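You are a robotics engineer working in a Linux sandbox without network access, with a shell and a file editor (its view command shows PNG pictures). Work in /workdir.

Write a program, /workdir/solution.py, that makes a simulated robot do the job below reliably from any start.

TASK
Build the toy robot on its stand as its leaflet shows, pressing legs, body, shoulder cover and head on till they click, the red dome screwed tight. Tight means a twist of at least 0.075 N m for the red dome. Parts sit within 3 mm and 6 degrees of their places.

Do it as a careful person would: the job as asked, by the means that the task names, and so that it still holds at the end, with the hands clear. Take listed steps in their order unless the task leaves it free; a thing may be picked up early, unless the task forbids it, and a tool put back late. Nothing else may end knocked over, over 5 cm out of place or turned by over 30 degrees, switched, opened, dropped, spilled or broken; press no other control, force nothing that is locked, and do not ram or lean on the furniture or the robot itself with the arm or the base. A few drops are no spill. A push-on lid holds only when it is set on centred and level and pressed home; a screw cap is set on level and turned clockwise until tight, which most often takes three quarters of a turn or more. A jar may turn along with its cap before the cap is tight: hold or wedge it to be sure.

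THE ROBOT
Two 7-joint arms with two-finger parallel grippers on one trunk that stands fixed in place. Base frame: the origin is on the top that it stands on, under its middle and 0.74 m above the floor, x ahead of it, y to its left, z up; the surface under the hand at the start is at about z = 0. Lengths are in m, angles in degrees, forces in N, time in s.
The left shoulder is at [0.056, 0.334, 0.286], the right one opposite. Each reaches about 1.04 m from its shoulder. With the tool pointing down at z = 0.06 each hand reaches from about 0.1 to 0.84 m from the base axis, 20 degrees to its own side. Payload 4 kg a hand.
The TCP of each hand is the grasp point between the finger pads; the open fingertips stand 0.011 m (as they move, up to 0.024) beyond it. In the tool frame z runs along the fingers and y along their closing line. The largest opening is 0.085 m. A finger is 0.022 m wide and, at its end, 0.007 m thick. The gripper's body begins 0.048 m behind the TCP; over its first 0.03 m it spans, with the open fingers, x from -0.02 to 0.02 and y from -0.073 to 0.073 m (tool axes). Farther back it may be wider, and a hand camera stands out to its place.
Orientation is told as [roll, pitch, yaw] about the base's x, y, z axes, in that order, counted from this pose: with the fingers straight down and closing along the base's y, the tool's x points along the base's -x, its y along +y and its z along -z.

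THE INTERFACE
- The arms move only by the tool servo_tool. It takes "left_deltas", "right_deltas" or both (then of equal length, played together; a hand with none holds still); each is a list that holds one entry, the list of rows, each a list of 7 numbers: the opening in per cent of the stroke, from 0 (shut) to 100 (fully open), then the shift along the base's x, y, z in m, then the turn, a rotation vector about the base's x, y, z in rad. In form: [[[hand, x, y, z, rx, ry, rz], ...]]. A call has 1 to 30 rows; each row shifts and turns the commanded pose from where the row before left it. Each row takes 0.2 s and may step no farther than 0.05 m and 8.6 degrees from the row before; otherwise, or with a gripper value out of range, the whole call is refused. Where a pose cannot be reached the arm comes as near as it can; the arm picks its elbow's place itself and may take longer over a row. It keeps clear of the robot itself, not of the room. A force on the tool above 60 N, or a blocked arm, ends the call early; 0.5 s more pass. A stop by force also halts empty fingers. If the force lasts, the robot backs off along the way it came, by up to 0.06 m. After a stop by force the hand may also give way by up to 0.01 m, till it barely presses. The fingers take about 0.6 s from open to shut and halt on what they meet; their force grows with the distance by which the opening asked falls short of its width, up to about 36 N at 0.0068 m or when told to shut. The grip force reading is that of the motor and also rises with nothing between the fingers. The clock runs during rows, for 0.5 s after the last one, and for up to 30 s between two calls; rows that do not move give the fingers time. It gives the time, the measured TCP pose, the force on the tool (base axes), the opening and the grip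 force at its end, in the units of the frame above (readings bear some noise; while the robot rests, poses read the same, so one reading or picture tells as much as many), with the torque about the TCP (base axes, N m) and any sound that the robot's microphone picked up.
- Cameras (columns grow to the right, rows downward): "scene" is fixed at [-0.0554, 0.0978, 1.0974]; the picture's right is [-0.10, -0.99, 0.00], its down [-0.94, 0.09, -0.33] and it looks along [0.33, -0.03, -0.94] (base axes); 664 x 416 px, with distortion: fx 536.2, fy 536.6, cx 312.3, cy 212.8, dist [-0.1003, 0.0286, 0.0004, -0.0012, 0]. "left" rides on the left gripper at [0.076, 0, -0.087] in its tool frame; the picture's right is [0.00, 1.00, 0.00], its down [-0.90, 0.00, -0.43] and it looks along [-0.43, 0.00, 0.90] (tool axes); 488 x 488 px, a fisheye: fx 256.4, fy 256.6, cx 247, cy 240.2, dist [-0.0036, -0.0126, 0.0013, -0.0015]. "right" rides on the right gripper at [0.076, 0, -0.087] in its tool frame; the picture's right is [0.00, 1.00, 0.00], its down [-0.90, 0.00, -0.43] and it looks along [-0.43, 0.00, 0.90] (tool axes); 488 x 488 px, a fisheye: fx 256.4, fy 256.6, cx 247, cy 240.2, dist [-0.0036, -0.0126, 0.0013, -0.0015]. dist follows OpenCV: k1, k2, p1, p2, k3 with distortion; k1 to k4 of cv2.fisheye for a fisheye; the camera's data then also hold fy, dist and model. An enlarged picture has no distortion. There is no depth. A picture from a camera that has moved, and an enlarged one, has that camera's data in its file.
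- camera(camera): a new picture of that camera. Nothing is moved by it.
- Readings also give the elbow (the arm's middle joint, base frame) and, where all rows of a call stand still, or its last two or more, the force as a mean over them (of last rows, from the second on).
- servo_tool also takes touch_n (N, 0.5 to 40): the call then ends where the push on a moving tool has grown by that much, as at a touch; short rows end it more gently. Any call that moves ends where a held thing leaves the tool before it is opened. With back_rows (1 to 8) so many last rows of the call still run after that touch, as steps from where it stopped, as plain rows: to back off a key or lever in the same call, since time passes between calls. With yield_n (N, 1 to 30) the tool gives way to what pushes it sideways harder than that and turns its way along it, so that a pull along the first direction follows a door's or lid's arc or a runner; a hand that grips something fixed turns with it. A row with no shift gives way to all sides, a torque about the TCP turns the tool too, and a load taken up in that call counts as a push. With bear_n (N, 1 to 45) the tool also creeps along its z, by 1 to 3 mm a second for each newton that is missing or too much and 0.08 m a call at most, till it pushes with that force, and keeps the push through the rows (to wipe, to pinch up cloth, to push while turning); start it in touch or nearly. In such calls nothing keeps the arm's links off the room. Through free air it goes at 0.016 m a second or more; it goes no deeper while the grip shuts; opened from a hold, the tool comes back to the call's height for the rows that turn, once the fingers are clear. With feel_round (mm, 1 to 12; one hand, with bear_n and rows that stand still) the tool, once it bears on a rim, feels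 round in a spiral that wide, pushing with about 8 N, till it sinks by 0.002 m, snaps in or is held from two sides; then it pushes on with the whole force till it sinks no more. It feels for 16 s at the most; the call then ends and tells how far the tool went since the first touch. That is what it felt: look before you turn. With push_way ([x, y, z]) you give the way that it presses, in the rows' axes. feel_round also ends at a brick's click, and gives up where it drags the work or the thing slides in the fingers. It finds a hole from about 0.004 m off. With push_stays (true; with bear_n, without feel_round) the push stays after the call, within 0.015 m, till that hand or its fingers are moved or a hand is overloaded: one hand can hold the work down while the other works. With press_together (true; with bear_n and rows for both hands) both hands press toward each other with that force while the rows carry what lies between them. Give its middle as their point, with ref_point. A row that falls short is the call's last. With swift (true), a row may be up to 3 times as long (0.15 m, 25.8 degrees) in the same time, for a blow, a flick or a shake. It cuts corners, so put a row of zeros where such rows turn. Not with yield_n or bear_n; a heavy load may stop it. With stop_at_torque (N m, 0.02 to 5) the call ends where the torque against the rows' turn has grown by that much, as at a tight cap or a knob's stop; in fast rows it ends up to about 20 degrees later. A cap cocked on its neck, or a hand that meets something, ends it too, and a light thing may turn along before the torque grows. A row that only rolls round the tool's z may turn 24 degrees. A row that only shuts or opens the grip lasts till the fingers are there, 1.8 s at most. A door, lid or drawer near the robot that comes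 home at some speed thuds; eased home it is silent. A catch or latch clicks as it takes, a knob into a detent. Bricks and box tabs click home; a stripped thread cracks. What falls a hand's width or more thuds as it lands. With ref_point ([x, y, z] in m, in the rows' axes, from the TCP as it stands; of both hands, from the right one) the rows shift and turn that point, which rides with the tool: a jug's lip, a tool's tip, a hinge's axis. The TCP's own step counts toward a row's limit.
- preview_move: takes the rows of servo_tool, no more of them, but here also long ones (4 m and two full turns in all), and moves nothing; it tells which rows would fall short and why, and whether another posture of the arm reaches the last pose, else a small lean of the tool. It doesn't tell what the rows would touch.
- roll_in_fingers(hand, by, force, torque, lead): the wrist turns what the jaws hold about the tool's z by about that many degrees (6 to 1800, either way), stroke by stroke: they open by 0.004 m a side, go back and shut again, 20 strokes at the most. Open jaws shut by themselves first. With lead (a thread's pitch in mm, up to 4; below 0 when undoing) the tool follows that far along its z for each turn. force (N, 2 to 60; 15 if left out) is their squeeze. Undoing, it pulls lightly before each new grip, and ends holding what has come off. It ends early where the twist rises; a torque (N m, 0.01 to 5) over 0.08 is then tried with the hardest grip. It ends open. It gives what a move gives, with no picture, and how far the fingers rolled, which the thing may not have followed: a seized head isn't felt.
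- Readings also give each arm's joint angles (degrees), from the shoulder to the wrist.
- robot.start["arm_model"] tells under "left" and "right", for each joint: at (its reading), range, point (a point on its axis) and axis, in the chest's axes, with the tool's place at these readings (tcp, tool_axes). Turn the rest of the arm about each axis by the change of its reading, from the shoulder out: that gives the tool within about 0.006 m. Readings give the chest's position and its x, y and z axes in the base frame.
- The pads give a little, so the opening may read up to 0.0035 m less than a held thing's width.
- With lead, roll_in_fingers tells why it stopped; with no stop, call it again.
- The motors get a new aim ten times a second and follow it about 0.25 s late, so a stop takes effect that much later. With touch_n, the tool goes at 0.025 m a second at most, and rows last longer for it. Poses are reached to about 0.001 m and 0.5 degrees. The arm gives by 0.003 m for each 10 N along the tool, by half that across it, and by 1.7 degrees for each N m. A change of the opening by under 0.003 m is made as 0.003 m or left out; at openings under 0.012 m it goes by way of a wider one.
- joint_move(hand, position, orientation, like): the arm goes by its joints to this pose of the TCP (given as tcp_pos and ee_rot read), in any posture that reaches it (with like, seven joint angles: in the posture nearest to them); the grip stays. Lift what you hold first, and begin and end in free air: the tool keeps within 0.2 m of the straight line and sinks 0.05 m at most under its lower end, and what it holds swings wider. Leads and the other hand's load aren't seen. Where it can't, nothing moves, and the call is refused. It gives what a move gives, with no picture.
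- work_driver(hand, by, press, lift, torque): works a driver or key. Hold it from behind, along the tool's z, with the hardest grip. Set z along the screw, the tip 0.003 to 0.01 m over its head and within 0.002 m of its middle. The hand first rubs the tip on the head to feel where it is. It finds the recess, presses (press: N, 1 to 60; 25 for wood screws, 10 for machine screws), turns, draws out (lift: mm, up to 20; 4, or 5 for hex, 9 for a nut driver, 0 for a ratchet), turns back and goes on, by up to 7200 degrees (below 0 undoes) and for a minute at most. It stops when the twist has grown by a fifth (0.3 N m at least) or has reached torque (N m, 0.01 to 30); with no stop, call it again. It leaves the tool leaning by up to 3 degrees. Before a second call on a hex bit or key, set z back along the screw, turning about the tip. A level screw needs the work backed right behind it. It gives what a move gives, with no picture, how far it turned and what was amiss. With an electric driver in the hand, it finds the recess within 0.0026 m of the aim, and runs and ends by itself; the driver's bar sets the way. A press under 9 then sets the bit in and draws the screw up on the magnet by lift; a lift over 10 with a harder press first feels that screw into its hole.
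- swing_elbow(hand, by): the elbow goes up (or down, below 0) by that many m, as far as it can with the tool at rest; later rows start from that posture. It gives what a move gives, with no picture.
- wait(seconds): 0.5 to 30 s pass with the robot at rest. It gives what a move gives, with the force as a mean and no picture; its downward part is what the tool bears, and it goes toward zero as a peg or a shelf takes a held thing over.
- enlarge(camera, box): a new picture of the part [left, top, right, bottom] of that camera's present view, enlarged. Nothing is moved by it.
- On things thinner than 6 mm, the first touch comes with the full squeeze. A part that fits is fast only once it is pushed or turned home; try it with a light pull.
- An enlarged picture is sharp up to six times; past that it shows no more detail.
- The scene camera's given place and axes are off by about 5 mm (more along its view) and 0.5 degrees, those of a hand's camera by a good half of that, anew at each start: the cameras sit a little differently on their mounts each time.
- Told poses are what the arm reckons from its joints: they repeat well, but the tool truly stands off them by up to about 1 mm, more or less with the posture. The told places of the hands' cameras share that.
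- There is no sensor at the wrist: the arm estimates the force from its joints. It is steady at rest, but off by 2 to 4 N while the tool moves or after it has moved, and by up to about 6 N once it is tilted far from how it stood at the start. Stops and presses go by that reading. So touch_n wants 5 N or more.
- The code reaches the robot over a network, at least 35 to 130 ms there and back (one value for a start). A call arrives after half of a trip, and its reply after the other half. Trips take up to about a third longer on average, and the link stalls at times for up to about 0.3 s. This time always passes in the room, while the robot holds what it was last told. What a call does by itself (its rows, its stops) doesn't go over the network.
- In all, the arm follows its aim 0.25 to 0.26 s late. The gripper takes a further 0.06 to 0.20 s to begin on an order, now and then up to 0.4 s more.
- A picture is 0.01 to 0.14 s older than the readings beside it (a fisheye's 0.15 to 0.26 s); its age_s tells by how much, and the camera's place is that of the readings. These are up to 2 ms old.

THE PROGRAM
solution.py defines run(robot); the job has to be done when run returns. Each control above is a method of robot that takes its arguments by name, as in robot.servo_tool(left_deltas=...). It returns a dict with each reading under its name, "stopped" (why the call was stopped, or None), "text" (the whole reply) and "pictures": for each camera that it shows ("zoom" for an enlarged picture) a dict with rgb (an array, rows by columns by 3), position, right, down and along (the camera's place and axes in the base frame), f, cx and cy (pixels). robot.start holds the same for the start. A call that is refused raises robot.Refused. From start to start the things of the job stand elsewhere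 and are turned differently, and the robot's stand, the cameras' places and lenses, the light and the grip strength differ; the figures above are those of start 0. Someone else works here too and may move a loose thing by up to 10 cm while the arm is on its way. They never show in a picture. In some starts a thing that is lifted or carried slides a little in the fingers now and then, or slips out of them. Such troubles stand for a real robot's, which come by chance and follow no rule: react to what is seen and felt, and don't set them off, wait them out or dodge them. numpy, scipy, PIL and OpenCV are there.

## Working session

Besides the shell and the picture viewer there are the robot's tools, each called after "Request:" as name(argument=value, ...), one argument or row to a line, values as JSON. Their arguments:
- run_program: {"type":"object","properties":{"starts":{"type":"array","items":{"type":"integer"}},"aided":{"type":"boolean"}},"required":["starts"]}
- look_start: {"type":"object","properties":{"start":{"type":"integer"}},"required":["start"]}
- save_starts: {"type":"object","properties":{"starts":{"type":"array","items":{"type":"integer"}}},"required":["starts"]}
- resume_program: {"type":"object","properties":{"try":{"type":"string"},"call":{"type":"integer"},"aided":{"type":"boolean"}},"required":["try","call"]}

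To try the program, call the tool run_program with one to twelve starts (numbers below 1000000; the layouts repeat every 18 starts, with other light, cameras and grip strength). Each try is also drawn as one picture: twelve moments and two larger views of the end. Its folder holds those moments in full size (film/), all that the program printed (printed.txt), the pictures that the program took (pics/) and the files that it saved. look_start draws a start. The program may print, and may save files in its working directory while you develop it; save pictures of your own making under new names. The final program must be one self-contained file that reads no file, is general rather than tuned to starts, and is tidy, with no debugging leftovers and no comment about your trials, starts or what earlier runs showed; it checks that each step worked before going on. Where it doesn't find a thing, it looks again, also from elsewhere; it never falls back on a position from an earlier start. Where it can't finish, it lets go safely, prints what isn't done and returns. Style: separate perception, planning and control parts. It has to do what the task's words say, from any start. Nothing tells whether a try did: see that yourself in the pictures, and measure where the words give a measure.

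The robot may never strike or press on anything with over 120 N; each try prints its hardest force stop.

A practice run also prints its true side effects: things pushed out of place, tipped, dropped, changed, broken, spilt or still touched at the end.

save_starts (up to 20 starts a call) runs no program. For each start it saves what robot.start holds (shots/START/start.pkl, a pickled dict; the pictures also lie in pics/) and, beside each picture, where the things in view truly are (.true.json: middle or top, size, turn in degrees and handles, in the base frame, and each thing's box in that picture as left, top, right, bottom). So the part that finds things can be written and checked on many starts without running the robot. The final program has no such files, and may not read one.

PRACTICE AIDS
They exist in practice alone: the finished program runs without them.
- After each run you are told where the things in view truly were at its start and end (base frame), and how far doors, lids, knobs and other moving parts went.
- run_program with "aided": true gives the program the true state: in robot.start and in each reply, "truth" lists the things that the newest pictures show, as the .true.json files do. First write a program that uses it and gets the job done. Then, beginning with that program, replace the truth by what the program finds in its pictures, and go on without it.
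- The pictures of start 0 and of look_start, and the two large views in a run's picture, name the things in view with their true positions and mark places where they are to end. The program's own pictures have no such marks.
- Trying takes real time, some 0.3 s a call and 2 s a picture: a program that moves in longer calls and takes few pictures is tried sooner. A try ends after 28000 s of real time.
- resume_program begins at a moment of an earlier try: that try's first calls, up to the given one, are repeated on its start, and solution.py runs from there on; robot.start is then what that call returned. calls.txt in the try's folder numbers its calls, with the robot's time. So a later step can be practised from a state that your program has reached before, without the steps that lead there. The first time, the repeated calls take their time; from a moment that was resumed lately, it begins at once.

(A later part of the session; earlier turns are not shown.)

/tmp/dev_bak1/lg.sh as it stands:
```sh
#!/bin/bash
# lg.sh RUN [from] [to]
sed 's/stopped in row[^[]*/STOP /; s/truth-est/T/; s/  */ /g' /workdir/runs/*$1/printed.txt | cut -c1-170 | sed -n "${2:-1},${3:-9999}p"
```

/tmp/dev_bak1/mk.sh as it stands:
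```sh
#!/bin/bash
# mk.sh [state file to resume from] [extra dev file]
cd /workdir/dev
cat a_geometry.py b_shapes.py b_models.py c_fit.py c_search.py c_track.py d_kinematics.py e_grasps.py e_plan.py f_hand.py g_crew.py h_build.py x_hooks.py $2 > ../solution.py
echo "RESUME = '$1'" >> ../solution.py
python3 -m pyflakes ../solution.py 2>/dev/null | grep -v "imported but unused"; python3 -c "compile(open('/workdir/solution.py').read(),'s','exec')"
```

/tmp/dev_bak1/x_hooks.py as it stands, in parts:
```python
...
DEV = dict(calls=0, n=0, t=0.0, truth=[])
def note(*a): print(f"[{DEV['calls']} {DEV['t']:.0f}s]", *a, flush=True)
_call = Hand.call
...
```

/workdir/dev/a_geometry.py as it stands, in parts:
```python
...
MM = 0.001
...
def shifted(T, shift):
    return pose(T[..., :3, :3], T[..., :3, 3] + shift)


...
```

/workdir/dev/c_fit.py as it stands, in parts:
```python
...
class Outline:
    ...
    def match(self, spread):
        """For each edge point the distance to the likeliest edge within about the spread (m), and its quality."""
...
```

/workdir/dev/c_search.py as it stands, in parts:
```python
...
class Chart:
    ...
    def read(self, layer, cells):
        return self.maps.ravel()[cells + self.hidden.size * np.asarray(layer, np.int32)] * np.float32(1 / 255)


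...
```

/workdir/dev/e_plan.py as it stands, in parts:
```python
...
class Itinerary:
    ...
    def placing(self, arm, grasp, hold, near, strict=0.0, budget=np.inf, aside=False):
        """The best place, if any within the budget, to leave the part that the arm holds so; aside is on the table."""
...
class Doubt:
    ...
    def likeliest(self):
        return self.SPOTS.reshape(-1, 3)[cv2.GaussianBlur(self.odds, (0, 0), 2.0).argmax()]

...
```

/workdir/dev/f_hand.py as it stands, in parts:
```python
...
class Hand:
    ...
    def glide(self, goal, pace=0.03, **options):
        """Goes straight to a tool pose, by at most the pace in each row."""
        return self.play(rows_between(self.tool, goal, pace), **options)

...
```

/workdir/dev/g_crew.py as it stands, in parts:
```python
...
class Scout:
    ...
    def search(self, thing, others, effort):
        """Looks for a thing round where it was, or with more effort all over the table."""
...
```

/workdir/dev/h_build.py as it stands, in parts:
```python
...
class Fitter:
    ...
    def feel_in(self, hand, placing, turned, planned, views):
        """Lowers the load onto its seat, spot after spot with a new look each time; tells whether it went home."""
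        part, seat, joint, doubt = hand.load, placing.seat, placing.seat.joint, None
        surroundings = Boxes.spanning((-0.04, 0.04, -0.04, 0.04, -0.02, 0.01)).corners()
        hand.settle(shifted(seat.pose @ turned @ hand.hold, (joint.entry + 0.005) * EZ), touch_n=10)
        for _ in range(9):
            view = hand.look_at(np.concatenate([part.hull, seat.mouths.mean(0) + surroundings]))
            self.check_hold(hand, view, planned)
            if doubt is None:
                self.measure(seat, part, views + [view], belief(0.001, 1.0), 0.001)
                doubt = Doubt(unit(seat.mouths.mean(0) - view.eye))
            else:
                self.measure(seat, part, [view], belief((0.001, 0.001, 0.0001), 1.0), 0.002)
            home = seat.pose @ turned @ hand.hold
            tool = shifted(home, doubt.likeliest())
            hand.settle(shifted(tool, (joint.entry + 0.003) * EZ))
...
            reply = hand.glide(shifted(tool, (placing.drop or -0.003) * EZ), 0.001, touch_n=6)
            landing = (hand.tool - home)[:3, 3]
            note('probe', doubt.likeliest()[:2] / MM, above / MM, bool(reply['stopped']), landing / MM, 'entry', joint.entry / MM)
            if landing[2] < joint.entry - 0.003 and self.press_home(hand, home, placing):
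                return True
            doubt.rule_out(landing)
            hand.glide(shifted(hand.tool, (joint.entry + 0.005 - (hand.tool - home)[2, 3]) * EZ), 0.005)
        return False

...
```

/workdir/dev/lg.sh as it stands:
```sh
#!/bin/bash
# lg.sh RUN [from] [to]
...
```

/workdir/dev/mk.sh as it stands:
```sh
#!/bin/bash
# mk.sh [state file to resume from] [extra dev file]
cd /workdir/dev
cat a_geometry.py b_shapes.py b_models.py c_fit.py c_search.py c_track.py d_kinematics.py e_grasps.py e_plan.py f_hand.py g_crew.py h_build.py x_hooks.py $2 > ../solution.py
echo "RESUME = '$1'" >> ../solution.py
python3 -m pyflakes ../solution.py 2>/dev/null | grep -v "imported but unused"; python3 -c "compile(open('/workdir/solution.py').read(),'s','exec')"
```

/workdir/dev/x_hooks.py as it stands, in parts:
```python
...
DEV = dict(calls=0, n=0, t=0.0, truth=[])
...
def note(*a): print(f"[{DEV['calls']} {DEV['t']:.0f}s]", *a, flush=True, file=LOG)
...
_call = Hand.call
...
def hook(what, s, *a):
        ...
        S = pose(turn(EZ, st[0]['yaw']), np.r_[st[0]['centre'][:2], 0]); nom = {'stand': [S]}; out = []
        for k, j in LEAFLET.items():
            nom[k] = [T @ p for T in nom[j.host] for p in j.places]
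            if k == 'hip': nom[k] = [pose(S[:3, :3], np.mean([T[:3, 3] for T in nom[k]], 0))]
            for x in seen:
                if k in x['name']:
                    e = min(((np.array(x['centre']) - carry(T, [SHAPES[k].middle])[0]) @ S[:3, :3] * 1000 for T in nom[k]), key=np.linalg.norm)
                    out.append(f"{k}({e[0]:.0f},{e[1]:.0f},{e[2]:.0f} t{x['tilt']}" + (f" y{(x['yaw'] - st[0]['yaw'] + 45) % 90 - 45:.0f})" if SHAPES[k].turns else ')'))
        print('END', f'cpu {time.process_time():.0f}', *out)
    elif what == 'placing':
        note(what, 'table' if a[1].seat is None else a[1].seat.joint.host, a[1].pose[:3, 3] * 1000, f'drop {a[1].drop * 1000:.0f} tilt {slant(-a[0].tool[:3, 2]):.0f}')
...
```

```bash
cd /workdir/dev; ./lg.sh 025_start0 | cut -c1-200 | tail -50
```

```text
[1370 1950s] STOPPED STOP 
[1370 1950s] probe [-0. -0.] True [-0.63 -0.74 3.41] entry 8.5
[1375 2010s] screw [-0.34 -0.54 -1.6 ] None 720.0 0.0336
[1379 2052s] STOPPED the twist at the wrist rose to the torque asked for 0.0323
[1379 2052s] screw [ 0.16 -1.04 1.7 ] the twist at the wrist rose to the torque asked for 352.0 0.0323
[1383 2065s] STOPPED the twist at the wrist rose to the torque asked for 0.0336
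[1383 2065s] screw [ 0.36 -0.34 1.5 ] the twist at the wrist rose to the torque asked for 9.0 0.0336
[1395 2076s] seated dome 161 3 [-0.49 0.37 0.34] [-2.61 2.34 -0.05] share 0.70 T [ 0.15 -0.12 -1.38] tilt 0 yaw 101.0
[1395 2076s] ===== antenna cpu 5
[1403 2088s] examine antenna 162 2 [-0.33 1.09 0.78] [ 0.84 -0.2 -154.43] share 0.66 T [-0.64 -0.53 -0.08] tilt 0 yaw -87.0
[1415 2103s] take antenna 163 3 [ 0.25 -0.46 0.77] [-0.06 -0.12 -0. ] share 0.65 T [-0.89 -0.07 -0.85] tilt 0 yaw -87.0 left tilt 15 w 12
[1420 2110s] gripped 0.012 0.012 35.6
[1423 2113s] hold antenna 164 [ 0.35 -0.28 0.2 ] [ 0. -1.62 -0. ] share 0.59 T [-0.62 -0.12 -0.38] tilt 0 yaw -87.0
[1424 2116s] placing head [266.82 82.1 214.7 ] drop 0 tilt 13
[1426 2117s] hold antenna 165 [0.04 0.45 0.03] [ 0.12 -0.15 -0.03] share 0.52 T [-0.03 -0.14 -0.51] tilt 2 yaw -104.0
[1434 2124s] host head 166 2 [-0.7 0.21 -0.4 ] [-0.34 0.35 -1.44] share 0.74 T [ 0.08 -0.1 -0.69] tilt 0 yaw -93.0
[1439 2129s] hold antenna 167 [-0.07 -0.28 -0.05] [-0.26 -0.28 0.07] share 0.49 T [-0.03 -0.37 -0.37] tilt 2 yaw -105.0
[1439 2129s] host head 168 3 [ 0.01 -0.01 0.05] [-0.01 0.07 -0.03] share 0.74 T [ 0.07 -0.09 -0.75] tilt 0 yaw -93.0
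[1443 2134s] STOPPED STOP 
[1443 2134s] probe [-0. -0.] True [-0.07 -1.51 11.76] entry 12.0
[1446 2136s] hold antenna 169 [-0.04 0.06 -0.02] [ 0.05 -0.04 -0. ] share 0.47 T [ 0.22 0.01 -0.6 ] tilt 2 yaw -105.0
[1446 2136s] host head 170 1 [ 0.02 -0.16 0.01] [0.8 0.21 0.41] share 0.69 T [ 0.04 0.07 -0.76] tilt 1 yaw -92.0
[1450 2143s] STOPPED STOP 
[1450 2143s] probe [-0. -0.] True [0.08 0.29 0.78] entry 12.0
[1462 2154s] seated antenna 171 3 [ 0.16 -0.53 0.39] [ 0.68 0.15 -0.04] share 0.60 T [-0.07 0.48 -0.61] tilt 1 yaw -104.0
[1462 2154s] ===== antenna cpu 10
[1470 2168s] examine antenna 172 2 [-0.01 0.84 0.09] [ -3.86 0.44 167.7 ] share 0.64 T [-0.31 -0.5 0.34] tilt 0 yaw -87.0
[1481 2184s] take antenna 173 3 [-0.02 -0.34 0.62] [ 0.11 0.84 -0.01] share 0.63 T [-0.29 -0.16 -0.29] tilt 0 yaw -87.0 left tilt 13 w 12
[1486 2191s] gripped 0.012 0.012 35.8
[1489 2194s] hold antenna 174 [-0.82 -0.39 -0.5 ] [-0.64 -1.54 0.16] share 0.49 T [ 0.35 -0.27 -0.52] tilt 1 yaw -87.0
[1491 2200s] placing head [267.97 125.39 214.81] drop 0 tilt 13
[1493 2201s] hold antenna 175 [0.71 1.08 0.47] [-0.27 0.04 0.07] share 0.54 T [-0.22 0.36 0.81] tilt 1 yaw 2.0
[1501 2208s] host head 176 2 [0.77 0.34 0.46] [-0.13 0.15 0.4 ] share 0.72 T [-0.73 -0.27 -1.22] tilt 1 yaw -92.0
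[1506 2213s] hold antenna 177 [-0.5 0.15 -0.29] [-0.05 -0.21 0.01] share 0.47 T [-0.44 0.11 0.1 ] tilt 1 yaw 3.0
[1506 2213s] host head 178 3 [0.04 0.01 0.06] [-0.05 -0.18 -0.01] share 0.71 T [-0.76 -0.28 -1.28] tilt 1 yaw -92.0
[1510 2218s] STOPPED STOP 
[1510 2218s] probe [-0. -0.] True [0.62 0.16 9.93] entry 12.0
[1513 2220s] hold antenna 179 [ 0.07 -0.1 0.04] [-0.04 -0.1 0.01] share 0.47 T [-0.72 0.29 0.68] tilt 1 yaw 2.0
[1513 2220s] host head 180 1 [ 0.25 0.64 -0.02] [-1.5 -0.04 0.01] share 0.65 T [-1.02 -0.91 -1.26] tilt 1 yaw -92.0
[1517 2225s] STOPPED STOP 
[1517 2225s] probe [-0.2 -0.2] True [ 0.73 -0.21 10.65] entry 12.0
[1520 2227s] hold antenna 181 [0.18 0.21 0.12] [-0.01 0.26 0. ] share 0.49 T [-0.33 0.05 0.74] tilt 1 yaw 2.0
[1520 2227s] host head 182 1 [ 0.09 -0.08 -0.02] [-0.2 0.08 0.09] share 0.63 T [-1.11 -0.84 -1.24] tilt 1 yaw -92.0
[1524 2232s] STOPPED STOP 
[1524 2232s] probe [-0.2 -0.2] True [-0.87 0.08 10.5 ] entry 12.0
[1527 2234s] hold antenna 183 [0.04 0.06 0.02] [-0.03 -0.23 0.01] share 0.48 T [-0.4 0.19 0.93] tilt 1 yaw 3.0
[1527 2234s] host head 184 1 [ 0.09 0.22 -0.03] [-0.32 0.12 0.05] share 0.63 T [-1.2 -1.06 -1.21] tilt 1 yaw -92.0
[1531 2241s] probe [-0.2 -0.4] False [-0.14 -0.4 -1.29] entry 12.0
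[1543 2251s] seated antenna 185 3 [ 0.13 0.31 -0.15] [-1.32 0.39 -0.06] share 0.61 T [-1.18 -0.43 -0.28] tilt 1 yaw 3.0
[1546 2258s] END cpu 16 foot(0,-0,0 t0 y0) foot(-0,0,0 t0 y0) leg(-0,-0,0 t0 y1) leg(-0,0,0 t0 y0) hip(-0,-0,-0 t0 y2) body(-0,-0,0 t0 y2) panel(1,-0,0 t2 y2) cover(-0,-0
```

```bash
cd /workdir/dev; df -h /workdir | tail -1; du -sh /workdir/runs; sed -i "s/'touch' not in r\['stopped'\]/'as much as was asked' not in r['stopped']/" x_hooks.py; python3 - <<'E'
def sub(f,a,b,n=1):
    s=open(f).read(); assert s.count(a)>=1,(f,a); open(f,'w').write(s.replace(a,b,n))
sub('h_build.py','''            reply = hand.glide(shifted(tool, (placing.drop''','''            above = (hand.tool - home)[:2, 3]
            reply = hand.glide(shifted(tool, (placing.drop''')
sub('h_build.py',"doubt.likeliest()[:2] / MM, bool","doubt.likeliest()[:2] / MM, above / MM, bool")
sub('x_hooks.py',"def note(*a): print(f\"[{DEV['calls']} {DEV['t']:.0f}s]\", *a, flush=True)","LOG = open('log.txt', 'w')\ndef note(*a): print(f\"[{DEV['calls']} {DEV['t']:.0f}s]\", *a, flush=True, file=LOG)\n_print = print\ndef print(*a, **k):\n    _print(*a, **k)\n    if 'file' not in k: note(*a)")
sub('x_hooks.py',"note('END', f'cpu","print('END', f'cpu")
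E
cat > lg.sh <<'E'
#!/bin/bash
# lg.sh RUN [from] [to]
d=$(ls -d /workdir/runs/*$1); f=$d/log.txt; [ -f $f ] || f=$d/printed.txt
sed 's/stopped in row [0-9]* ([a-z]* hand)://; s/truth-est/T/; s/  */ /g; s/\[ /[/g' $f | cut -c1-170 | sed -n "${2:-1},${3:-9999}p"
E
./mk.sh
```

```text
/dev/vda        252G  2.8G   79G   4% /
1.3G	/workdir/runs
```

Request:
run_program(
  starts=[1,2,3,4,5,6],
  aided=true,
)

```text
start 1: the program ran to its end; ended at 2600 s after 1667 calls; force stops 0; side effects: none; picture: runs/026_start1/film.png
truly, at the start (base frame, m): robot stand middle [0.332, 0.549, 0.009], turned -120.0 degrees; robot foot middle [0.144, 0.7, 0.012], turned 40.0 degrees; robot foot middle [0.215, 0.779, 0.021], turned -30.0 degrees; robot hip block middle [0.336, 0.802, 0.023], turned 5.0 degrees; green battery middle [0.32, 0.849, 0.034], turned -143.0 degrees; green battery middle [0.465, 0.807, 0.007], turned -90.0 degrees; robot chest panel middle [0.173, 0.898, 0.009], turned 177.0 degrees; robot arm middle [0.485, 0.4, 0.025], turned -169.0 degrees; robot arm middle [0.281, 0.237, 0.02], turned -160.0 degrees; robot collar middle [0.307, 0.271, 0.014], turned 8.0 degrees; robot antenna middle [0.41, 0.375, 0.037], turned -90.0 degrees; robot antenna middle [0.375, 0.305, 0.037], turned -90.0 degrees; robot leg middle [0.282, 0.733, 0.02], turned 139.0 degrees; robot leg middle [0.467, 0.729, 0.011], turned -9.0 degrees; robot body middle [0.402, 0.899, 0.037], turned 8.0 degrees; robot shoulder cover middle [0.201, 0.395, 0.029], turned 7.0 degrees
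truly, at the end (base frame, m): robot stand middle [0.332, 0.549, 0.009], turned -120.0 degrees; robot foot middle [0.319, 0.528, 0.024], turned -119.0 degrees; robot foot middle [0.344, 0.571, 0.024], turned -119.0 degrees; robot hip block middle [0.338, 0.545, 0.09], turned 63.0 degrees; green battery middle [0.352, 0.557, 0.145], turned -31.0 degrees; green battery middle [0.336, 0.526, 0.145], turned -58.0 degrees; robot chest panel middle [0.307, 0.56, 0.129], turned -117.0 degrees; robot arm middle [0.314, 0.497, 0.117], turned -116.0 degrees; robot collar middle [0.337, 0.545, 0.181], turned -12.0 degrees; robot antenna middle [0.327, 0.526, 0.24], turned -148.0 degrees; robot antenna middle [0.349, 0.563, 0.24], turned -82.0 degrees; robot leg middle [0.326, 0.524, 0.056], turned -29.0 degrees; robot leg middle [0.351, 0.567, 0.056], turned 60.0 degrees; robot body middle [0.336, 0.546, 0.129], turned -117.0 degrees; robot shoulder cover middle [0.338, 0.545, 0.177], turned -117.0 degrees; robot head middle [0.338, 0.545, 0.21], turned -120.0 degrees
Setback: the left hand was stopped on its way
Setback: no dome was found that can be gripped
Setback: no dome was found that can be gripped
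END cpu 196 foot(-0,-1,0 t0 y1) foot(-0,-1,0 t0 y1) leg(-0,-1,0 t0 y1) leg(-0,-1,0 t0 y0) hip(0,-1,-0 t0 y3) body(1,-0,0 t0 y3) battery(1,-2,-0 t0) battery(0,-0,-0 t0) panel(3,-1,0 t2 y3) cover(0,-1,-0 t0 y3) arm(2,-3,0 t3 y3) arm(-1,2,0 t2 y4) collar(1,-2,-0 t0) antenna(1,-1,-0 t1) antenna(1,-0,-0 t1)

start 2: the program ran to its end; ended at 3991 s after 2742 calls; force stops 0; side effects: none; picture: runs/026_start2/film.png
truly, at the start (base frame, m): robot stand middle [0.325, 0.54, 0.009], turned -99.0 degrees; robot foot middle [0.096, 0.675, 0.012], turned 174.0 degrees; robot foot middle [0.189, 0.734, 0.017], turned -60.0 degrees; robot hip block middle [0.445, 0.732, 0.022], turned -115.0 degrees; green battery middle [0.457, 0.915, 0.025], turned 13.0 degrees; green battery middle [0.263, 0.765, 0.034], turned -32.0 degrees; robot chest panel middle [0.223, 0.966, 0.009], turned 12.0 degrees; robot arm middle [0.233, 0.175, 0.017], turned -37.0 degrees; robot arm middle [0.391, 0.166, 0.016], turned -146.0 degrees; robot collar middle [0.325, 0.327, 0.014], turned 172.0 degrees; robot antenna middle [0.41, 0.375, 0.037], turned -90.0 degrees; robot antenna middle [0.375, 0.305, 0.037], turned -90.0 degrees; robot leg middle [0.306, 0.734, 0.02], turned 125.0 degrees; robot leg middle [0.461, 0.857, 0.011], turned -78.0 degrees; robot body middle [0.392, 0.86, 0.044], turned -90.0 degrees; robot shoulder cover middle [0.25, 0.385, 0.03], turned -90.0 degrees
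truly, at the end (base frame, m): robot stand middle [0.392, 0.553, 0.009], turned -96.0 degrees; robot foot middle [0.394, 0.578, 0.024], turned -96.0 degrees; robot foot middle [0.389, 0.529, 0.024], turned -96.0 degrees; robot hip block middle [0.4, 0.552, 0.09], turned 86.0 degrees; green battery middle [0.405, 0.535, 0.145], turned -158.0 degrees; green battery middle [0.407, 0.569, 0.145], turned -54.0 degrees; robot chest panel middle [0.365, 0.555, 0.129], turned -94.0 degrees; robot arm middle [0.403, 0.607, 0.117], turned 87.0 degrees; robot arm middle [0.396, 0.498, 0.117], turned -93.0 degrees; robot collar middle [0.4, 0.552, 0.181], turned -151.0 degrees; robot antenna middle [0.403, 0.573, 0.24], turned 74.0 degrees; robot antenna middle [0.396, 0.531, 0.24], turned -108.0 degrees; robot leg middle [0.402, 0.578, 0.056], turned 84.0 degrees; robot leg middle [0.397, 0.528, 0.056], turned -7.0 degrees; robot body middle [0.397, 0.553, 0.129], turned -94.0 degrees; robot shoulder cover middle [0.4, 0.552, 0.177], turned -94.0 degrees
Setback: the stand is not where it should be
Setback: the leg does not go in
Setback: the arm does not go in
Setback: the arm does not go in
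Setback: the dome cannot be put anywhere
Setback: the dome cannot be put anywhere
Setback: the dome cannot be put anywhere
Setback: the dome cannot be put anywhere
Setback: the dome is no longer where it was
Setback: no dome was found that can be gripped
Setback: no dome was found that can be gripped
Setback: no dome was found that can be gripped
Setback: the dome cannot be put anywhere
Setback: the dome cannot be put anywhere
Setback: the dome cannot be put anywhere
Setback: the dome cannot be put anywhere
Setback: the dome is no longer where it was
Setback: the antenna is no longer where it was
END cpu 240 foot(-0,-1,0 t0 y0) foot(-1,-0,0 t0 y0) leg(-1,-1,0 t0 y0) leg(-1,-0,0 t0 y-1) hip(0,0,-0 t0 y2) body(-1,-0,0 t0 y2) battery(-1,-0,-0 t0) battery(0,-2,-0 t0) panel(1,-1,0 t2 y2) cover(0,0,-0 t0 y2) arm(0,-3,0 t2 y3) arm(-1,2,0 t2 y3) collar(0,0,-0 t0) antenna(1,1,-0 t0) antenna(-0,-2,-0 t0)

start 3: the program ran to its end; ended at 3907 s after 2632 calls; force stops 0; side effects: none; picture: runs/026_start3/film.png
truly, at the start (base frame, m): robot stand middle [0.231, 0.547, 0.009], turned -19.0 degrees; robot foot middle [0.246, 0.667, 0.021], turned 4.0 degrees; robot foot middle [0.195, 0.811, 0.018], turned -66.0 degrees; robot hip block middle [0.406, 0.668, 0.023], turned 75.0 degrees; green battery middle [0.464, 0.838, 0.025], turned -10.0 degrees; green battery middle [0.187, 0.742, 0.025], turned -101.0 degrees; robot chest panel middle [0.166, 0.887, 0.009], turned 28.0 degrees; robot arm middle [0.343, 0.258, 0.02], turned 99.0 degrees; robot arm middle [0.435, 0.434, 0.017], turned -126.0 degrees; robot collar middle [0.465, 0.178, 0.005], turned -98.0 degrees; robot antenna middle [0.41, 0.375, 0.037], turned -90.0 degrees; robot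 antenna middle [0.375, 0.305, 0.037], turned -90.0 degrees; robot leg middle [0.301, 0.797, 0.02], turned 23.0 degrees; robot leg middle [0.367, 0.753, 0.02], turned 53.0 degrees; robot body middle [0.459, 0.932, 0.033], turned 41.0 degrees; robot shoulder cover middle [0.246, 0.413, 0.03], turned -136.0 degrees
truly, at the end (base frame, m): robot stand middle [0.231, 0.547, 0.009], turned -19.0 degrees; robot foot middle [0.207, 0.555, 0.024], turned -19.0 degrees; robot foot middle [0.256, 0.538, 0.027], turned -17.0 degrees; robot hip block middle [0.406, 0.668, 0.023], turned 75.0 degrees; green battery middle [0.464, 0.838, 0.025], turned -10.0 degrees; green battery middle [0.187, 0.742, 0.025], turned -101.0 degrees; robot chest panel middle [0.166, 0.887, 0.009], turned 28.0 degrees; robot arm middle [0.343, 0.258, 0.02], turned 99.0 degrees; robot arm middle [0.435, 0.434, 0.017], turned -126.0 degrees; robot collar middle [0.465, 0.178, 0.005], turned -98.0 degrees; robot antenna middle [0.41, 0.375, 0.037], turned -90.0 degrees; robot antenna middle [0.375, 0.305, 0.037], turned -90.0 degrees; robot leg middle [0.301, 0.797, 0.02], turned 25.0 degrees; robot leg middle [0.367, 0.753, 0.02], turned 54.0 degrees; robot body middle [0.459, 0.932, 0.033], turned 41.0 degrees; robot shoulder cover middle [0.246, 0.413, 0.03], turned -136.0 degrees
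Setback: the foot slipped out of the fingers
Setback: no foot was found that can be gripped
Setback: no foot was found that can be gripped
Setback: no foot was found that can be gripped
Setback: no foot was found that can be gripped
Setback: no foot was found that can be gripped
Setback: no foot was found that can be gripped
Setback: no foot was found that can be gripped
Setback: no foot was found that can be gripped
Setback: no foot was found that can be gripped
Setback: no foot was found that can be gripped
Setback: no foot was found that can be gripped
Setback: no foot was found that can be gripped
Given up: the foot could not be fitted
Not done: foot, leg, hip, body, battery, panel, cover, arm, collar, head, dome, antenna
END cpu 299 foot(-0,-0,0 t0 y0) foot(2,-0,3 t12 y2) leg(10,251,-36 t90 y44) leg(37,231,-36 t90 y-17) hip(126,163,-67 t0 y4) body(90,433,-96 t90 y-30) battery(108,336,-120 t0) battery(-88,155,-120 t0) panel(-172,327,-120 t90 y-43) cover(58,-130,-147 t0 y-27) arm(145,-245,-97 t92 y28) arm(174,-48,-100 t95 y-17) collar(341,-281,-176 t0) antenna(204,-112,-203 t0) antenna(193,-190,-203 t0)

start 4: the program ran to its end; ended at 2465 s after 1551 calls; force stops 0; side effects: none; picture: runs/026_start4/film.png
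truly, at the start (base frame, m): robot stand middle [0.253, 0.053, 0.009], turned -107.0 degrees; robot foot middle [0.265, 0.192, 0.021], turned -135.0 degrees; robot foot middle [0.19, 0.258, 0.017], turned 44.0 degrees; robot hip block middle [0.417, 0.152, 0.021], turned -143.0 degrees; green battery middle [0.457, 0.307, 0.025], turned -47.0 degrees; green battery middle [0.31, 0.262, 0.034], turned -1.0 degrees; robot chest panel middle [0.168, 0.458, 0.009], turned 112.0 degrees; robot arm middle [0.204, -0.191, 0.017], turned -46.0 degrees; robot arm middle [0.44, -0.3, 0.017], turned -75.0 degrees; robot collar middle [0.435, -0.207, 0.014], turned 146.0 degrees; robot antenna middle [0.41, -0.125, 0.037], turned -90.0 degrees; robot antenna middle [0.375, -0.195, 0.037], turned -90.0 degrees; robot leg middle [0.407, 0.221, 0.02], turned 117.0 degrees; robot leg middle [0.288, 0.316, 0.02], turned -169.0 degrees; robot body middle [0.372, 0.318, 0.037], turned -9.0 degrees; robot shoulder cover middle [0.153, -0.109, 0.021], turned -66.0 degrees
truly, at the end (base frame, m): robot stand middle [0.253, 0.053, 0.009], turned -107.0 degrees; robot foot middle [0.26, 0.077, 0.024], turned -106.0 degrees; robot foot middle [0.246, 0.029, 0.024], turned -106.0 degrees; robot hip block middle [0.261, 0.051, 0.09], turned -104.0 degrees; green battery middle [0.264, 0.032, 0.145], turned 4.0 degrees; green battery middle [0.273, 0.066, 0.145], turned 108.0 degrees; robot chest panel middle [0.228, 0.06, 0.129], turned -104.0 degrees; robot arm middle [0.274, 0.104, 0.117], turned 76.0 degrees; robot arm middle [0.248, -0.002, 0.117], turned -103.0 degrees; robot collar middle [0.261, 0.05, 0.181], turned 34.0 degrees; robot antenna middle [0.268, 0.071, 0.24],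 turned -136.0 degrees; robot antenna middle [0.254, 0.031, 0.24], turned -102.0 degrees; robot leg middle [0.254, 0.027, 0.056], turned -16.0 degrees; robot leg middle [0.268, 0.075, 0.056], turned -16.0 degrees; robot body middle [0.258, 0.052, 0.129], turned -104.0 degrees; robot shoulder cover middle [0.261, 0.051, 0.177], turned -105.0 degrees
Setback: the left hand was stopped on its way
END cpu 180 foot(0,-0,0 t0 y1) foot(-0,0,0 t0 y1) leg(-0,1,0 t0 y1) leg(-0,-0,0 t0 y1) hip(-0,0,-0 t0 y3) body(-1,0,0 t0 y3) battery(-1,2,-0 t0) battery(-1,0,-0 t0) panel(1,1,0 t2 y3) cover(-0,0,-0 t0 y2) arm(0,-3,0 t3 y3) arm(-1,3,0 t2 y4) collar(1,1,-0 t0) antenna(0,1,-0 t0) antenna(-1,-1,-0 t0)

start 5: the program ran to its end; ended at 627 s after 431 calls; force stops 0; side effects: none; picture: runs/026_start5/film.png
truly, at the start (base frame, m): robot stand middle [0.221, 0.546, 0.009], turned 50.0 degrees; robot foot middle [0.142, 0.704, 0.012], turned -9.0 degrees; robot foot middle [0.216, 0.769, 0.021], turned 141.0 degrees; robot hip block middle [0.41, 0.657, 0.022], turned -120.0 degrees; green battery middle [0.275, 0.793, 0.034], turned 154.0 degrees; green battery middle [0.356, 0.694, 0.034], turned 100.0 degrees; robot chest panel middle [0.185, 0.847, 0.009], turned 6.0 degrees; robot arm middle [0.413, 0.197, 0.02], turned -59.0 degrees; robot arm middle [0.4, 0.482, 0.016], turned -20.0 degrees; robot collar middle [0.384, 0.444, 0.011], turned 166.0 degrees; robot antenna middle [0.41, 0.375, 0.037], turned -90.0 degrees; robot antenna middle [0.375, 0.305, 0.037], turned -90.0 degrees; robot leg middle [0.32, 0.667, 0.02], turned -107.0 degrees; robot leg middle [0.406, 0.948, 0.014], turned 48.0 degrees; robot body middle [0.445, 0.847, 0.033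], turned 153.0 degrees; robot shoulder cover middle [0.296, 0.396, 0.03], turned -2.0 degrees
truly, at the end (base frame, m): robot stand middle [0.221, 0.546, 0.009], turned 50.0 degrees; robot foot middle [0.205, 0.527, 0.024], turned 49.0 degrees; robot foot middle [0.237, 0.565, 0.024], turned 49.0 degrees; robot hip block middle [0.41, 0.657, 0.022], turned -120.0 degrees; green battery middle [0.275, 0.793, 0.034], turned 154.0 degrees; green battery middle [0.356, 0.694, 0.034], turned 100.0 degrees; robot chest panel middle [0.185, 0.847, 0.009], turned 6.0 degrees; robot arm middle [0.413, 0.197, 0.02], turned -59.0 degrees; robot arm middle [0.4, 0.482, 0.016], turned -20.0 degrees; robot collar middle [0.384, 0.444, 0.011], turned 166.0 degrees; robot antenna middle [0.41, 0.375, 0.037], turned -90.0 degrees; robot antenna middle [0.375, 0.305, 0.037], turned -90.0 degrees; robot leg middle [0.199, 0.532, 0.056], turned 140.0 degrees; robot leg middle [0.406, 0.948, 0.014], turned 48.0 degrees; robot body middle [0.445, 0.847, 0.033], turned 153.0 degrees; robot shoulder cover middle [0.296, 0.396, 0.03], turned -2.0 degrees
Setback: no leg was found that can be gripped
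Setback: no leg was found that can be gripped
Setback: no leg was found that can be gripped
Setback: no leg was found that can be gripped
Setback: no leg was found that can be gripped
Setback: no leg was found that can be gripped
Setback: no leg was found that can be gripped
Setback: no leg was found that can be gripped
Setback: no leg was found that can be gripped
Setback: no leg was found that can be gripped
Setback: no leg was found that can be gripped
Setback: no leg was found that can be gripped
Setback: no leg was found that can be gripped
Given up: the leg could not be fitted
Not done: leg, hip, body, battery, panel, cover, arm, collar, head, dome, antenna
END cpu 77 foot(0,0,0 t0 y-1) foot(-0,-0,0 t0 y-1) leg(0,-0,0 t0 y0) leg(402,109,-42 t90 y-2) hip(207,-81,-68 t11 y10) body(375,17,-96 t102 y13) battery(206,102,-111 t0) battery(183,-23,-111 t0) panel(207,248,-120 t90 y-44) cover(-67,-162,-147 t0 y38) arm(-89,-379,-97 t92 y-19) arm(11,-186,-101 t88 y20) collar(27,-198,-170 t21) antenna(12,-263,-203 t0) antenna(-64,-281,-203 t0)

start 6: the program ran to its end; ended at 2300 s after 1449 calls; force stops 0; side effects: none; picture: runs/026_start6/film.png
truly, at the start (base frame, m): robot stand middle [0.213, 0.104, 0.009], turned 158.0 degrees; robot foot middle [0.151, 0.232, 0.021], turned 32.0 degrees; robot foot middle [0.187, 0.304, 0.021], turned -89.0 degrees; robot hip block middle [0.348, 0.31, 0.023], turned -17.0 degrees; green battery middle [0.254, 0.368, 0.034], turned -40.0 degrees; green battery middle [0.252, 0.236, 0.034], turned 145.0 degrees; robot chest panel middle [0.21, 0.457, 0.019], turned 82.0 degrees; robot arm middle [0.26, -0.262, 0.018], turned -127.0 degrees; robot arm middle [0.373, -0.145, 0.018], turned -48.0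 degrees; robot collar middle [0.147, -0.125, 0.01], turned 165.0 degrees; robot antenna middle [0.36, -0.075, 0.037], turned -90.0 degrees; robot antenna middle [0.325, -0.145, 0.037], turned -90.0 degrees; robot leg middle [0.34, 0.237, 0.02], turned 139.0 degrees; robot leg middle [0.213, 0.348, 0.02], turned -51.0 degrees; robot body middle [0.356, 0.421, 0.037], turned -32.0 degrees; robot shoulder cover middle [0.178, -0.041, 0.03], turned -67.0 degrees
truly, at the end (base frame, m): robot stand middle [0.213, 0.104, 0.009], turned 158.0 degrees; robot foot middle [0.237, 0.095, 0.024], turned 158.0 degrees; robot foot middle [0.191, 0.114, 0.024], turned 158.0 degrees; robot hip block middle [0.211, 0.097, 0.09], turned -21.0 degrees; green battery middle [0.225, 0.084, 0.145], turned 132.0 degrees; green battery middle [0.193, 0.097, 0.145], turned -141.0 degrees; robot chest panel middle [0.224, 0.129, 0.129], turned 159.0 degrees; robot arm middle [0.26, -0.262, 0.018], turned -127.0 degrees; robot arm middle [0.44, -0.161, 0.011], turned 30.0 degrees; robot collar middle [0.147, -0.125, 0.01], turned 165.0 degrees; robot antenna middle [0.36, -0.075, 0.037], turned -90.0 degrees; robot antenna middle [0.325, -0.145, 0.037], turned -90.0 degrees; robot leg middle [0.188, 0.106, 0.056], turned -22.0 degrees; robot leg middle [0.234, 0.088, 0.056], turned -22.0 degrees; robot body middle [0.212, 0.1, 0.129], turned 159.0 degrees; robot shoulder cover middle [0.211, 0.097, 0.177], turned 159.0 degrees
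Setback: the fingers did not get a proper hold of the arm
Given up: the arm could not be fitted
Not done: arm, collar, head, dome, antenna
END cpu 208 foot(-1,-1,0 t0 y0) foot(-1,-1,0 t0 y0) leg(-1,-0,0 t0 y0) leg(-0,-1,0 t0 y0) hip(-1,-1,0 t0 y1) body(-1,-1,0 t0 y1) battery(-1,-1,0 t0) battery(-2,-1,0 t0) panel(-1,-1,0 t2 y1) cover(-1,-1,0 t0 y1) arm(-125,314,-99 t88 y-15) arm(-255,153,-106 t92 y-38) collar(-25,229,-171 t18) antenna(-182,103,-203 t0) antenna(-175,181,-203 t0)
```

```bash
cd /workdir/dev; cat > sm.sh <<'E'
#!/bin/bash
# sm.sh RUN : one line per handling
./lg.sh $1 | python3 -c "
import sys,re
out=''
for l in sys.stdin:
    m=re.match(r'\[(\d+) (\d+)s\] (.*)',l.strip())
    if not m: continue
    c,t,r=m.groups(); w=r.split(); sh=re.search(r'share (\S+)',r); sh=sh.group(1)[1:] if sh else ''
    if w[0]=='=====': out+=f'\n{c} {w[1]}:'
    elif w[0] in('examine','search','take','seated'): out+=' '+dict(examine='ex',search='SEARCH',take='tk',seated='ok')[w[0]]+sh
    elif w[0]=='hold':
        v=[float(x) for x in re.findall(r'-?\d+\.\d*',r)[:6]]
        if max(map(abs,v[:3]))>1.5 or max(map(abs,v[3:]))>3 or float('0'+sh)<0.35: out+=f' H({v[0]:.0f},{v[1]:.0f},{v[2]:.0f},r{v[4]:.0f}){sh}'
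    elif w[0]=='placing': out+=' >'+w[1]
    elif w[0]=='probe': out+='.'
    elif w[0]=='press': out+='p'
    elif w[0] in('SOUND',): out+=' '+w[1]
    elif w[0] in('STOPPED','Setback:','REFUSED','POSTURE','Given'): out+=' !'+(r[:60] if w[0] in('STOPPED','Setback:') else w[0])
print(out)"
E
chmod +x sm.sh; ./sm.sh 026_start1; ./sm.sh 026_start2; ./sm.sh 026_start4
```

```text
129 foot: ex.68 tk.70 >stand.. ok.69
198 foot: ex.00 SEARCH.69 ex.66 tk.71 >stand. ok.71
277 leg: ex.69 tk.75 >foot....... snapp ok.71
380 leg: ex.62 tk.67 >foot. snapp ok.72
445 hip: ex.73 tk.71 >leg. ok.75
504 body: ex.72 tk.74 >hip. snapp ok.79
578 battery: ex.77 tk.69 >body. ok.71
652 battery: ex.31 SEARCH.55 ex.67 tk.69 >body. ok.74
731 panel: ex.72 tk.78 >slot.
781 panel: ex.62 tk.76 >body. ok.68
844 cover: ex.62 tk.77 !REFUSED >body H(0,2,0,r0).69. snapp ok.70
920 arm: ex.69 tk.64 >table
965 arm: ex.60 tk.64 >post...
1031 arm: ex.56 tk.61 >body H(0,2,0,r-0).54. ok.62
1097 arm: ex.60 tk.64 >post >table !Setback: the left hand was stopped on its way
1155 arm: ex.17 SEARCH.63 ex.61 tk.58 >body. ok.62
1237 collar: ex.71 tk.78 >cover. ok.57
1300 head: ex.72 tk.65 >cover. snapp ok.72
1363 dome: ex.55 tk.57 >head H(-5,0,5,r-28).60 >table
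1407 dome: ex.25 SEARCH.60 ex.41 !Setback: no dome was found that can be gripped
1434 dome: ex.41 !Setback: no dome was found that can be gripped
1441 dome: ex.35 SEARCH.58 ex.59 tk.63 H(-0,0,-0,r3).72 >head. !STOPPED the twist at the wrist rose to the torque asked for  !STOPPED the twist at the wrist rose to the torque asked for  ok.63
1534 antenna: ex.67 tk.67 >head. ok.60
1595 antenna: ex.67 tk.65 >head.. ok.58

128 foot: ex.79 tk.63 >stand >table !Setback: the stand is not where it should be
183 foot: ex.01 SEARCH.62 ex.53
222 foot: ex.72 tk.71 >stand.. ok.72
289 foot: ex.69 tk.66 >stand. ok.74
347 leg: ex.49 tk.66 >foot. snapp ok.73
410 leg: ex.59 tk.69 >table
452 leg: ex.70 tk.66 >foot H(2,-0,-3,r5).58 >foot H(-1,-0,-0,r-6).70 H(1,0,0,r4).56........................... >table H(-1,1,-1,r-4).61 !Setback: the leg does not go in
740 leg: ex.66 tk.69 >foot. snapp ok.75
802 hip: ex.72 tk.73 >leg. ok.76
863 body: ex.64 tk.68 >hip. snapp ok.73
932 battery: ex.65 tk.69 >body. ok.71
993 battery: ex.71 tk.71 >body. ok.73
1053 panel: ex.74 tk.71 >slot.....
1133 panel: ex.54 tk.77 >body H(-1,2,-0,r-0).50. ok.66
1193 cover: ex.72 tk.70 >body. snapp ok.66
1254 arm: ex.69 tk.64 >table
1298 arm: ex.63 tk.64 >post.
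1350 arm: ex.59 tk.56 >body........................... >table !Setback: the arm does not go in
1623 arm: ex.07 SEARCH.63 ex.60 tk.67 >body........................... >table !Setback: the arm does not go in
1915 arm: ex.61 tk.59 >body. ok.61
1976 arm: ex.65 tk.66 >table
2020 arm: ex.68 tk.69 >post.
2071 arm: ex.60 tk.60 >body.... ok.62
2160 collar: ex.77 tk.71 >cover. ok.62
2221 head: ex.62 tk.56 >cover H(0,-2,0,r0).65.. snapp ok.68
2297 dome: ex.65 tk.61 H(3,1,-4,r-33).68 !Setback: the dome cannot be put anywhere !Setback: the dome cannot be put anywhere !Setback: the dome cannot be put anywhere !Setback: the dome cannot be put anywhere
2334 dome: ex.53 tk.36 !Setback: the dome is no longer where it was
2357 dome: ex.44 !Setback: no dome was found that can be gripped
2369 dome: ex.45 !Setback: no dome was found that can be gripped
2378 dome: ex.45 !Setback: no dome was found that can be gripped
2387 dome: ex.59 tk.64 >table
2427 dome: ex.58 tk.62 H(-0,1,-0,r3).65 >head H(6,-0,-7,r-13).72 !Setback: the dome cannot be put anywhere !Setback: the dome cannot be put anywhere !Setback: the dome cannot be put anywhere !Setback: the dome cannot be put anywhere
2470 dome: ex.48 tk.30 !Setback: the dome is no longer where it was
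2488 dome: ex.63 tk.47 H(-6,0,7,r-17).59 >table
2527 dome: ex.56 tk.63 H(0,1,0,r3).66 >head. !STOPPED the twist at the wrist rose to the torque asked for  !STOPPED the twist at the wrist rose to the torque asked for  ok.61
2600 antenna: ex.63 tk.62 >head. ok.57
2661 antenna: ex.45 tk.27 !Setback: the antenna is no longer where it was
2681 antenna: ex.62 tk.62 >head. ok.58

133 foot: ex.73 tk.71 >stand. ok.70
192 foot: ex.73 tk.74 >stand. ok.76
254 leg: ex.70 tk.74 >foot. snapp ok.76
315 leg: ex.70 tk.69 >foot >table !Setback: the left hand was stopped on its way
374 leg: ex.76 tk.68 >foot. snapp ok.75
436 hip: ex.72 tk.68 >leg. ok.72
496 body: ex.65 tk.68 >hip H(0,2,0,r-0).60. snapp ok.74
567 battery: ex.69 tk.64 >body. ok.72
632 battery: ex.67 tk.63 >body. ok.72
696 panel: ex.20 SEARCH.73 ex.70 tk.50 >table
757 panel: ex.18 SEARCH.73 ex.65 tk.70 >body H(0,0,0,r1).18. ok.64
838 cover: ex.66 tk.71 >body. snapp ok.63
901 arm: ex.69 tk.65 >table H(1,2,0,r-1).58
940 arm: ex.68 tk.65 >post.
995 arm: ex.61 tk.55 >body H(-0,-2,-0,r0).46..p ok.61
1067 arm: ex.57 tk.62 >table
1112 arm: ex.67 tk.61 >post.
1167 arm: ex.63 tk.56 H(1,2,0,r1).55 >body H(0,2,0,r1).53.. ok.58
1234 collar: ex.71 tk.60 >cover. ok.64
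1294 head: ex.60 tk.66 >cover. snapp ok.70
1355 dome: ex.53 tk.53 H(0,1,0,r4).62 >head. !STOPPED the twist at the wrist rose to the torque asked for  !STOPPED the twist at the wrist rose to the torque asked for  ok.67
1429 antenna: ex.62 tk.63 >head. ok.59
1489 antenna: ex.60 tk.58 H(0,0,0,r-1).24 >head H(0,0,0,r0).21 H(-0,1,-0,r-0).15. ok.48
```

```bash
cd /workdir/dev; seg() { ./lg.sh $1 | awk -v a=$2 -v b=$3 '{n=substr($1,2)+0; if(n>=a&&n<=b)print}' | cut -c1-150; }; echo "--2 leg"; seg 026_start2 470 530; echo "--2 arm"; seg 026_start2 1370 1425;  echo "--1 arm"; seg 026_start1 1115 1155; echo "--4 leg"; seg 026_start4 335 360; declare -f seg > seg.sh; echo 'seg "$@"' >> seg.sh; chmod +x seg.sh
```

```text
--2 leg
[471 728s] take leg 45 3 [0.92 0.45 0.14] [0.59 -0.15 -0.1 ] share 0.66 T [-0.3 0.56 0.07] tilt 90 yaw -150.0 left tilt 45 w 22
[476 735s] gripped 0.0209 0.022 37.5
[479 738s] hold leg 46 [0.08 -0.6 0.05] [0.41 0.52 -0.04] share 0.72 T [0.19 0.48 -0.5 ] tilt 90 yaw 148.0
[481 748s] placing foot [396.85 527.21 26.1 ] drop 0 tilt 46
[483 750s] hold leg 47 [-0.77 0.67 -0.41] [-0. -0.97 0.11] share 0.78 T [-0.43 -1.62 -0.58] tilt 1 yaw 84.0
[491 757s] host foot 48 2 [0.09 1.68 -0.78] [-0.38 0.36 0.04] share 0.69 T [-0.16 -0.81 -0.22] tilt 0 yaw -96.0
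[496 762s] hold leg 49 [2.36 -0.18 -2.73] [-0.05 4.67 0.08] share 0.58 T [-0.42 -4.68 -0.76] tilt 0 yaw 84.0
[496 762s] setback the leg slid in the fingers
[498 765s] placing foot [396.85 527.21 26.1 ] drop 0 tilt 49
[500 766s] hold leg 50 [-0.84 -0.2 -0.46] [0.17 -6.01 0.01] share 0.70 T [0.16 -4.79 -1.85] tilt 5 yaw 84.0
[508 774s] host foot 51 2 [-0.18 -0.27 -0.45] [-0.19 0.22 0.04] share 0.67 T [0.02 -0.54 0.24] tilt 0 yaw -96.0
[513 779s] hold leg 52 [0.65 0.27 0.38] [-0.12 3.81 0.17] share 0.56 T [-0.02 -4.87 -1.72] tilt 1 yaw 85.0
[513 779s] host foot 53 3 [-0.05 0.06 0.07] [-0.01 0.31 -0.17] share 0.66 T [0.07 -0.6 0.17] tilt 0 yaw -96.0
[517 783s] probe [-0. -0.] [0.33 0.87] True [0.23 0.97 11.37] entry 11.0
[520 785s] hold leg 54 [0.16 -0.15 0.09] [0.06 1.15 -0.05] share 0.49 T [0.23 -4.69 -1.11] tilt 2 yaw 85.0
[520 785s] host foot 55 1 [-0.23 -0.16 0.03] [0.24 -0.16 0.76] share 0.54 T [0.3 -0.44 0.14] tilt 0 yaw -96.0
[524 790s] probe [-0. -0.2] [0.03 0.3 ] True [-0.07 0.2 10.99] entry 11.0
[527 792s] hold leg 56 [-0.15 -0.04 -0.08] [0.15 -0.45 -0.28] share 0.47 T [-0.45 -5.04 -0.6 ] tilt 3 yaw 86.0
[527 792s] host foot 57 1 [-0.07 -0.51 0.01] [0.4 0.04 -0.25] share 0.51 T [0.36 0.06 0.13] tilt 0 yaw -96.0
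--2 arm
[1372 1977s] take arm 196 3 [-0.42 -0.43 -0.3 ] [-0.26 0.81 0.58] share 0.56 T [0.91 0.77 -0.54] tilt 1 yaw -90.0 left tilt 16 w 21
[1377 1984s] gripped 0.0205 0.021 37.2
[1380 1988s] hold arm 197 [-0.19 -1.03 -0.1 ] [0.98 0.95 -0.71] share 0.62 T [-0.57 0.14 0.49] tilt 2 yaw -89.0
[1382 1993s] placing body [394.12 490.94 72.48] drop 0 tilt 16
[1384 1994s] hold arm 198 [0.17 0.72 0.07] [-0.03 0.33 -0.11] share 0.53 T [0.73 -0.37 0.64] tilt 1 yaw -97.0
[1392 2003s] host body 199 2 [-1.29 -0.56 -0.07] [-0. 0.1 0.11] share 0.66 T [0.05 1.48 -0.43] tilt 0 yaw -96.0
[1397 2008s] hold arm 200 [-0.49 0.15 -0.23] [-0.06 -0.19 -0.03] share 0.54 T [0.94 0.06 0.76] tilt 1 yaw -97.0
[1397 2008s] host body 201 3 [0.02 0.02 0.08] [0.1 0.02 -0.05] share 0.52 T [0.02 1.46 -0.51] tilt 0 yaw -96.0
[1401 2014s] probe [-0. -0.] [-0.45 -0.14] True [0.25 -0.14 13. ] entry 14.0
[1404 2016s] hold arm 202 [0.03 0.13 0.01] [-0.13 -0.26 -0.1 ] share 0.53 T [1.07 -0.33 -0.12] tilt 1 yaw -97.0
[1404 2016s] host body 203 1 [0.36 -0.02 -0.01] [1.27 -0.3 -0.71] share 0.26 T [-0.34 1.48 -0.5 ] tilt 0 yaw -96.0
[1408 2021s] probe [-0. 0.6] [0.26 0.07] True [0.16 0.37 14.09] entry 14.0
[1411 2023s] hold arm 204 [-0.09 0.04 -0.04] [-0.18 0.02 -0.28] share 0.53 T [0.79 -0.46 -0.05] tilt 1 yaw -98.0
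[1411 2023s] host body 205 1 [0.12 -0.15 -0. ] [0.61 -0.19 -0.08] share 0.25 T [-0.46 1.63 -0.5 ] tilt 0 yaw -96.0
[1415 2028s] probe [-0.2 -0.8] [-1.24 -0.46] True [-0.54 -0.86 14.65] entry 14.0
[1418 2030s] hold arm 206 [0.07 -0.16 0.02] [-0.13 -0.09 -0.33] share 0.53 T [0.55 -0.86 0.49] tilt 1 yaw -98.0
[1418 2030s] host body 207 1 [0.06 -0.51 -0.01] [1.65 0.28 0.56] share 0.22 T [-0.52 2.15 -0.48] tilt 0 yaw -96.0
[1422 2035s] probe [-0. 1.] [-0.34 0.56] True [0.06 0.66 14.61] entry 14.0
[1425 2037s] hold arm 208 [-0.17 0.42 -0.08] [-0.02 0.09 -0.11] share 0.51 T [0.55 -0.19 0.58] tilt 0 yaw -99.0
[1425 2037s] host body 209 1 [-0.16 -0.28 -0.01] [0.82 0.67 0.76] share 0.23 T [-0.29 1.91 -0.49] tilt 0 yaw -96.0
--1 arm
[1118 1667s] take arm 135 3 [0.17 0.13 0.41] [-0.11 -0.03 0.05] share 0.64 T [0.35 -1.47 -0.89] tilt 55 yaw -170.0 left tilt 11 w 21
[1123 1674s] gripped 0.0201 0.021 31.0
[1126 1677s] hold arm 136 [-0.42 -0.27 -0.18] [0.63 -0.07 -0.11] share 0.66 T [0.63 -0.78 -1.7 ] tilt 56 yaw -172.0
[1129 1691s] placing post board [324.93 205.65 16.66] drop 0 tilt 45
[1131 1692s] hold arm 137 [-0.46 0.82 -0.17] [0.17 -0.2 -0.15] share 0.65 T [0.37 1.06 -0.89] tilt 0 yaw -90.0
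[1139 1699s] host post board 138 2 [-0.05 -0.87 0.43] [-0.17 -0.3 -0.07] share 0.53
[1140 1700s] setback the left hand was stopped on its way
[1145 1714s] placing table [221.86 597.85 5.37] drop 0 tilt 11
[1147 1715s] hold arm 139 [-1.32 -0.4 -0.56] [0.11 -0.52 0.24] share 0.70 T [1.53 -0.51 -1.38] tilt 56 yaw -51.0
[1152 1720s] hold arm 140 [0.08 0.09 0.06] [0.03 -0.04 0.04] share 0.65 T [1.65 -0.25 -1.68] tilt 56 yaw -51.0
[1153 1723s] put down the force on the tool changed by as much as was asked; the commanded pose now lies on the row's line, as far along as the tool g
[1155 1726s] Setback: the left hand was stopped on its way
[1155 1726s] ===== arm cpu 143
--4 leg
[338 504s] take leg 28 3 [-0.31 -0.84 1.18] [0.14 -0.07 -0.26] share 0.69 T [0.24 0.28 -0.74] tilt 90 yaw -174.0 left tilt 15 w 22
[343 511s] gripped 0.0208 0.022 35.7
[346 514s] hold leg 29 [-0.34 -0.12 -0.2 ] [0.19 -0.44 0.19] share 0.66 T [0.52 0.15 -1.42] tilt 90 yaw -76.0
[348 526s] placing foot [268.29 75.61 25.93] drop 0 tilt 75
[350 527s] hold leg 30 [0.14 -0.78 0.1 ] [-0.2 -0.05 -0.09] share 0.63 T [1.36 1.13 -0.23] tilt 0 yaw -107.0
[358 534s] host foot 31 2 [-1.07 -2.04 -0.09] [0.47 1.38 0.53] share 0.66 T [1.24 2.1 -0.72] tilt 0 yaw -107.0
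[359 536s] setback the left hand was stopped on its way
```

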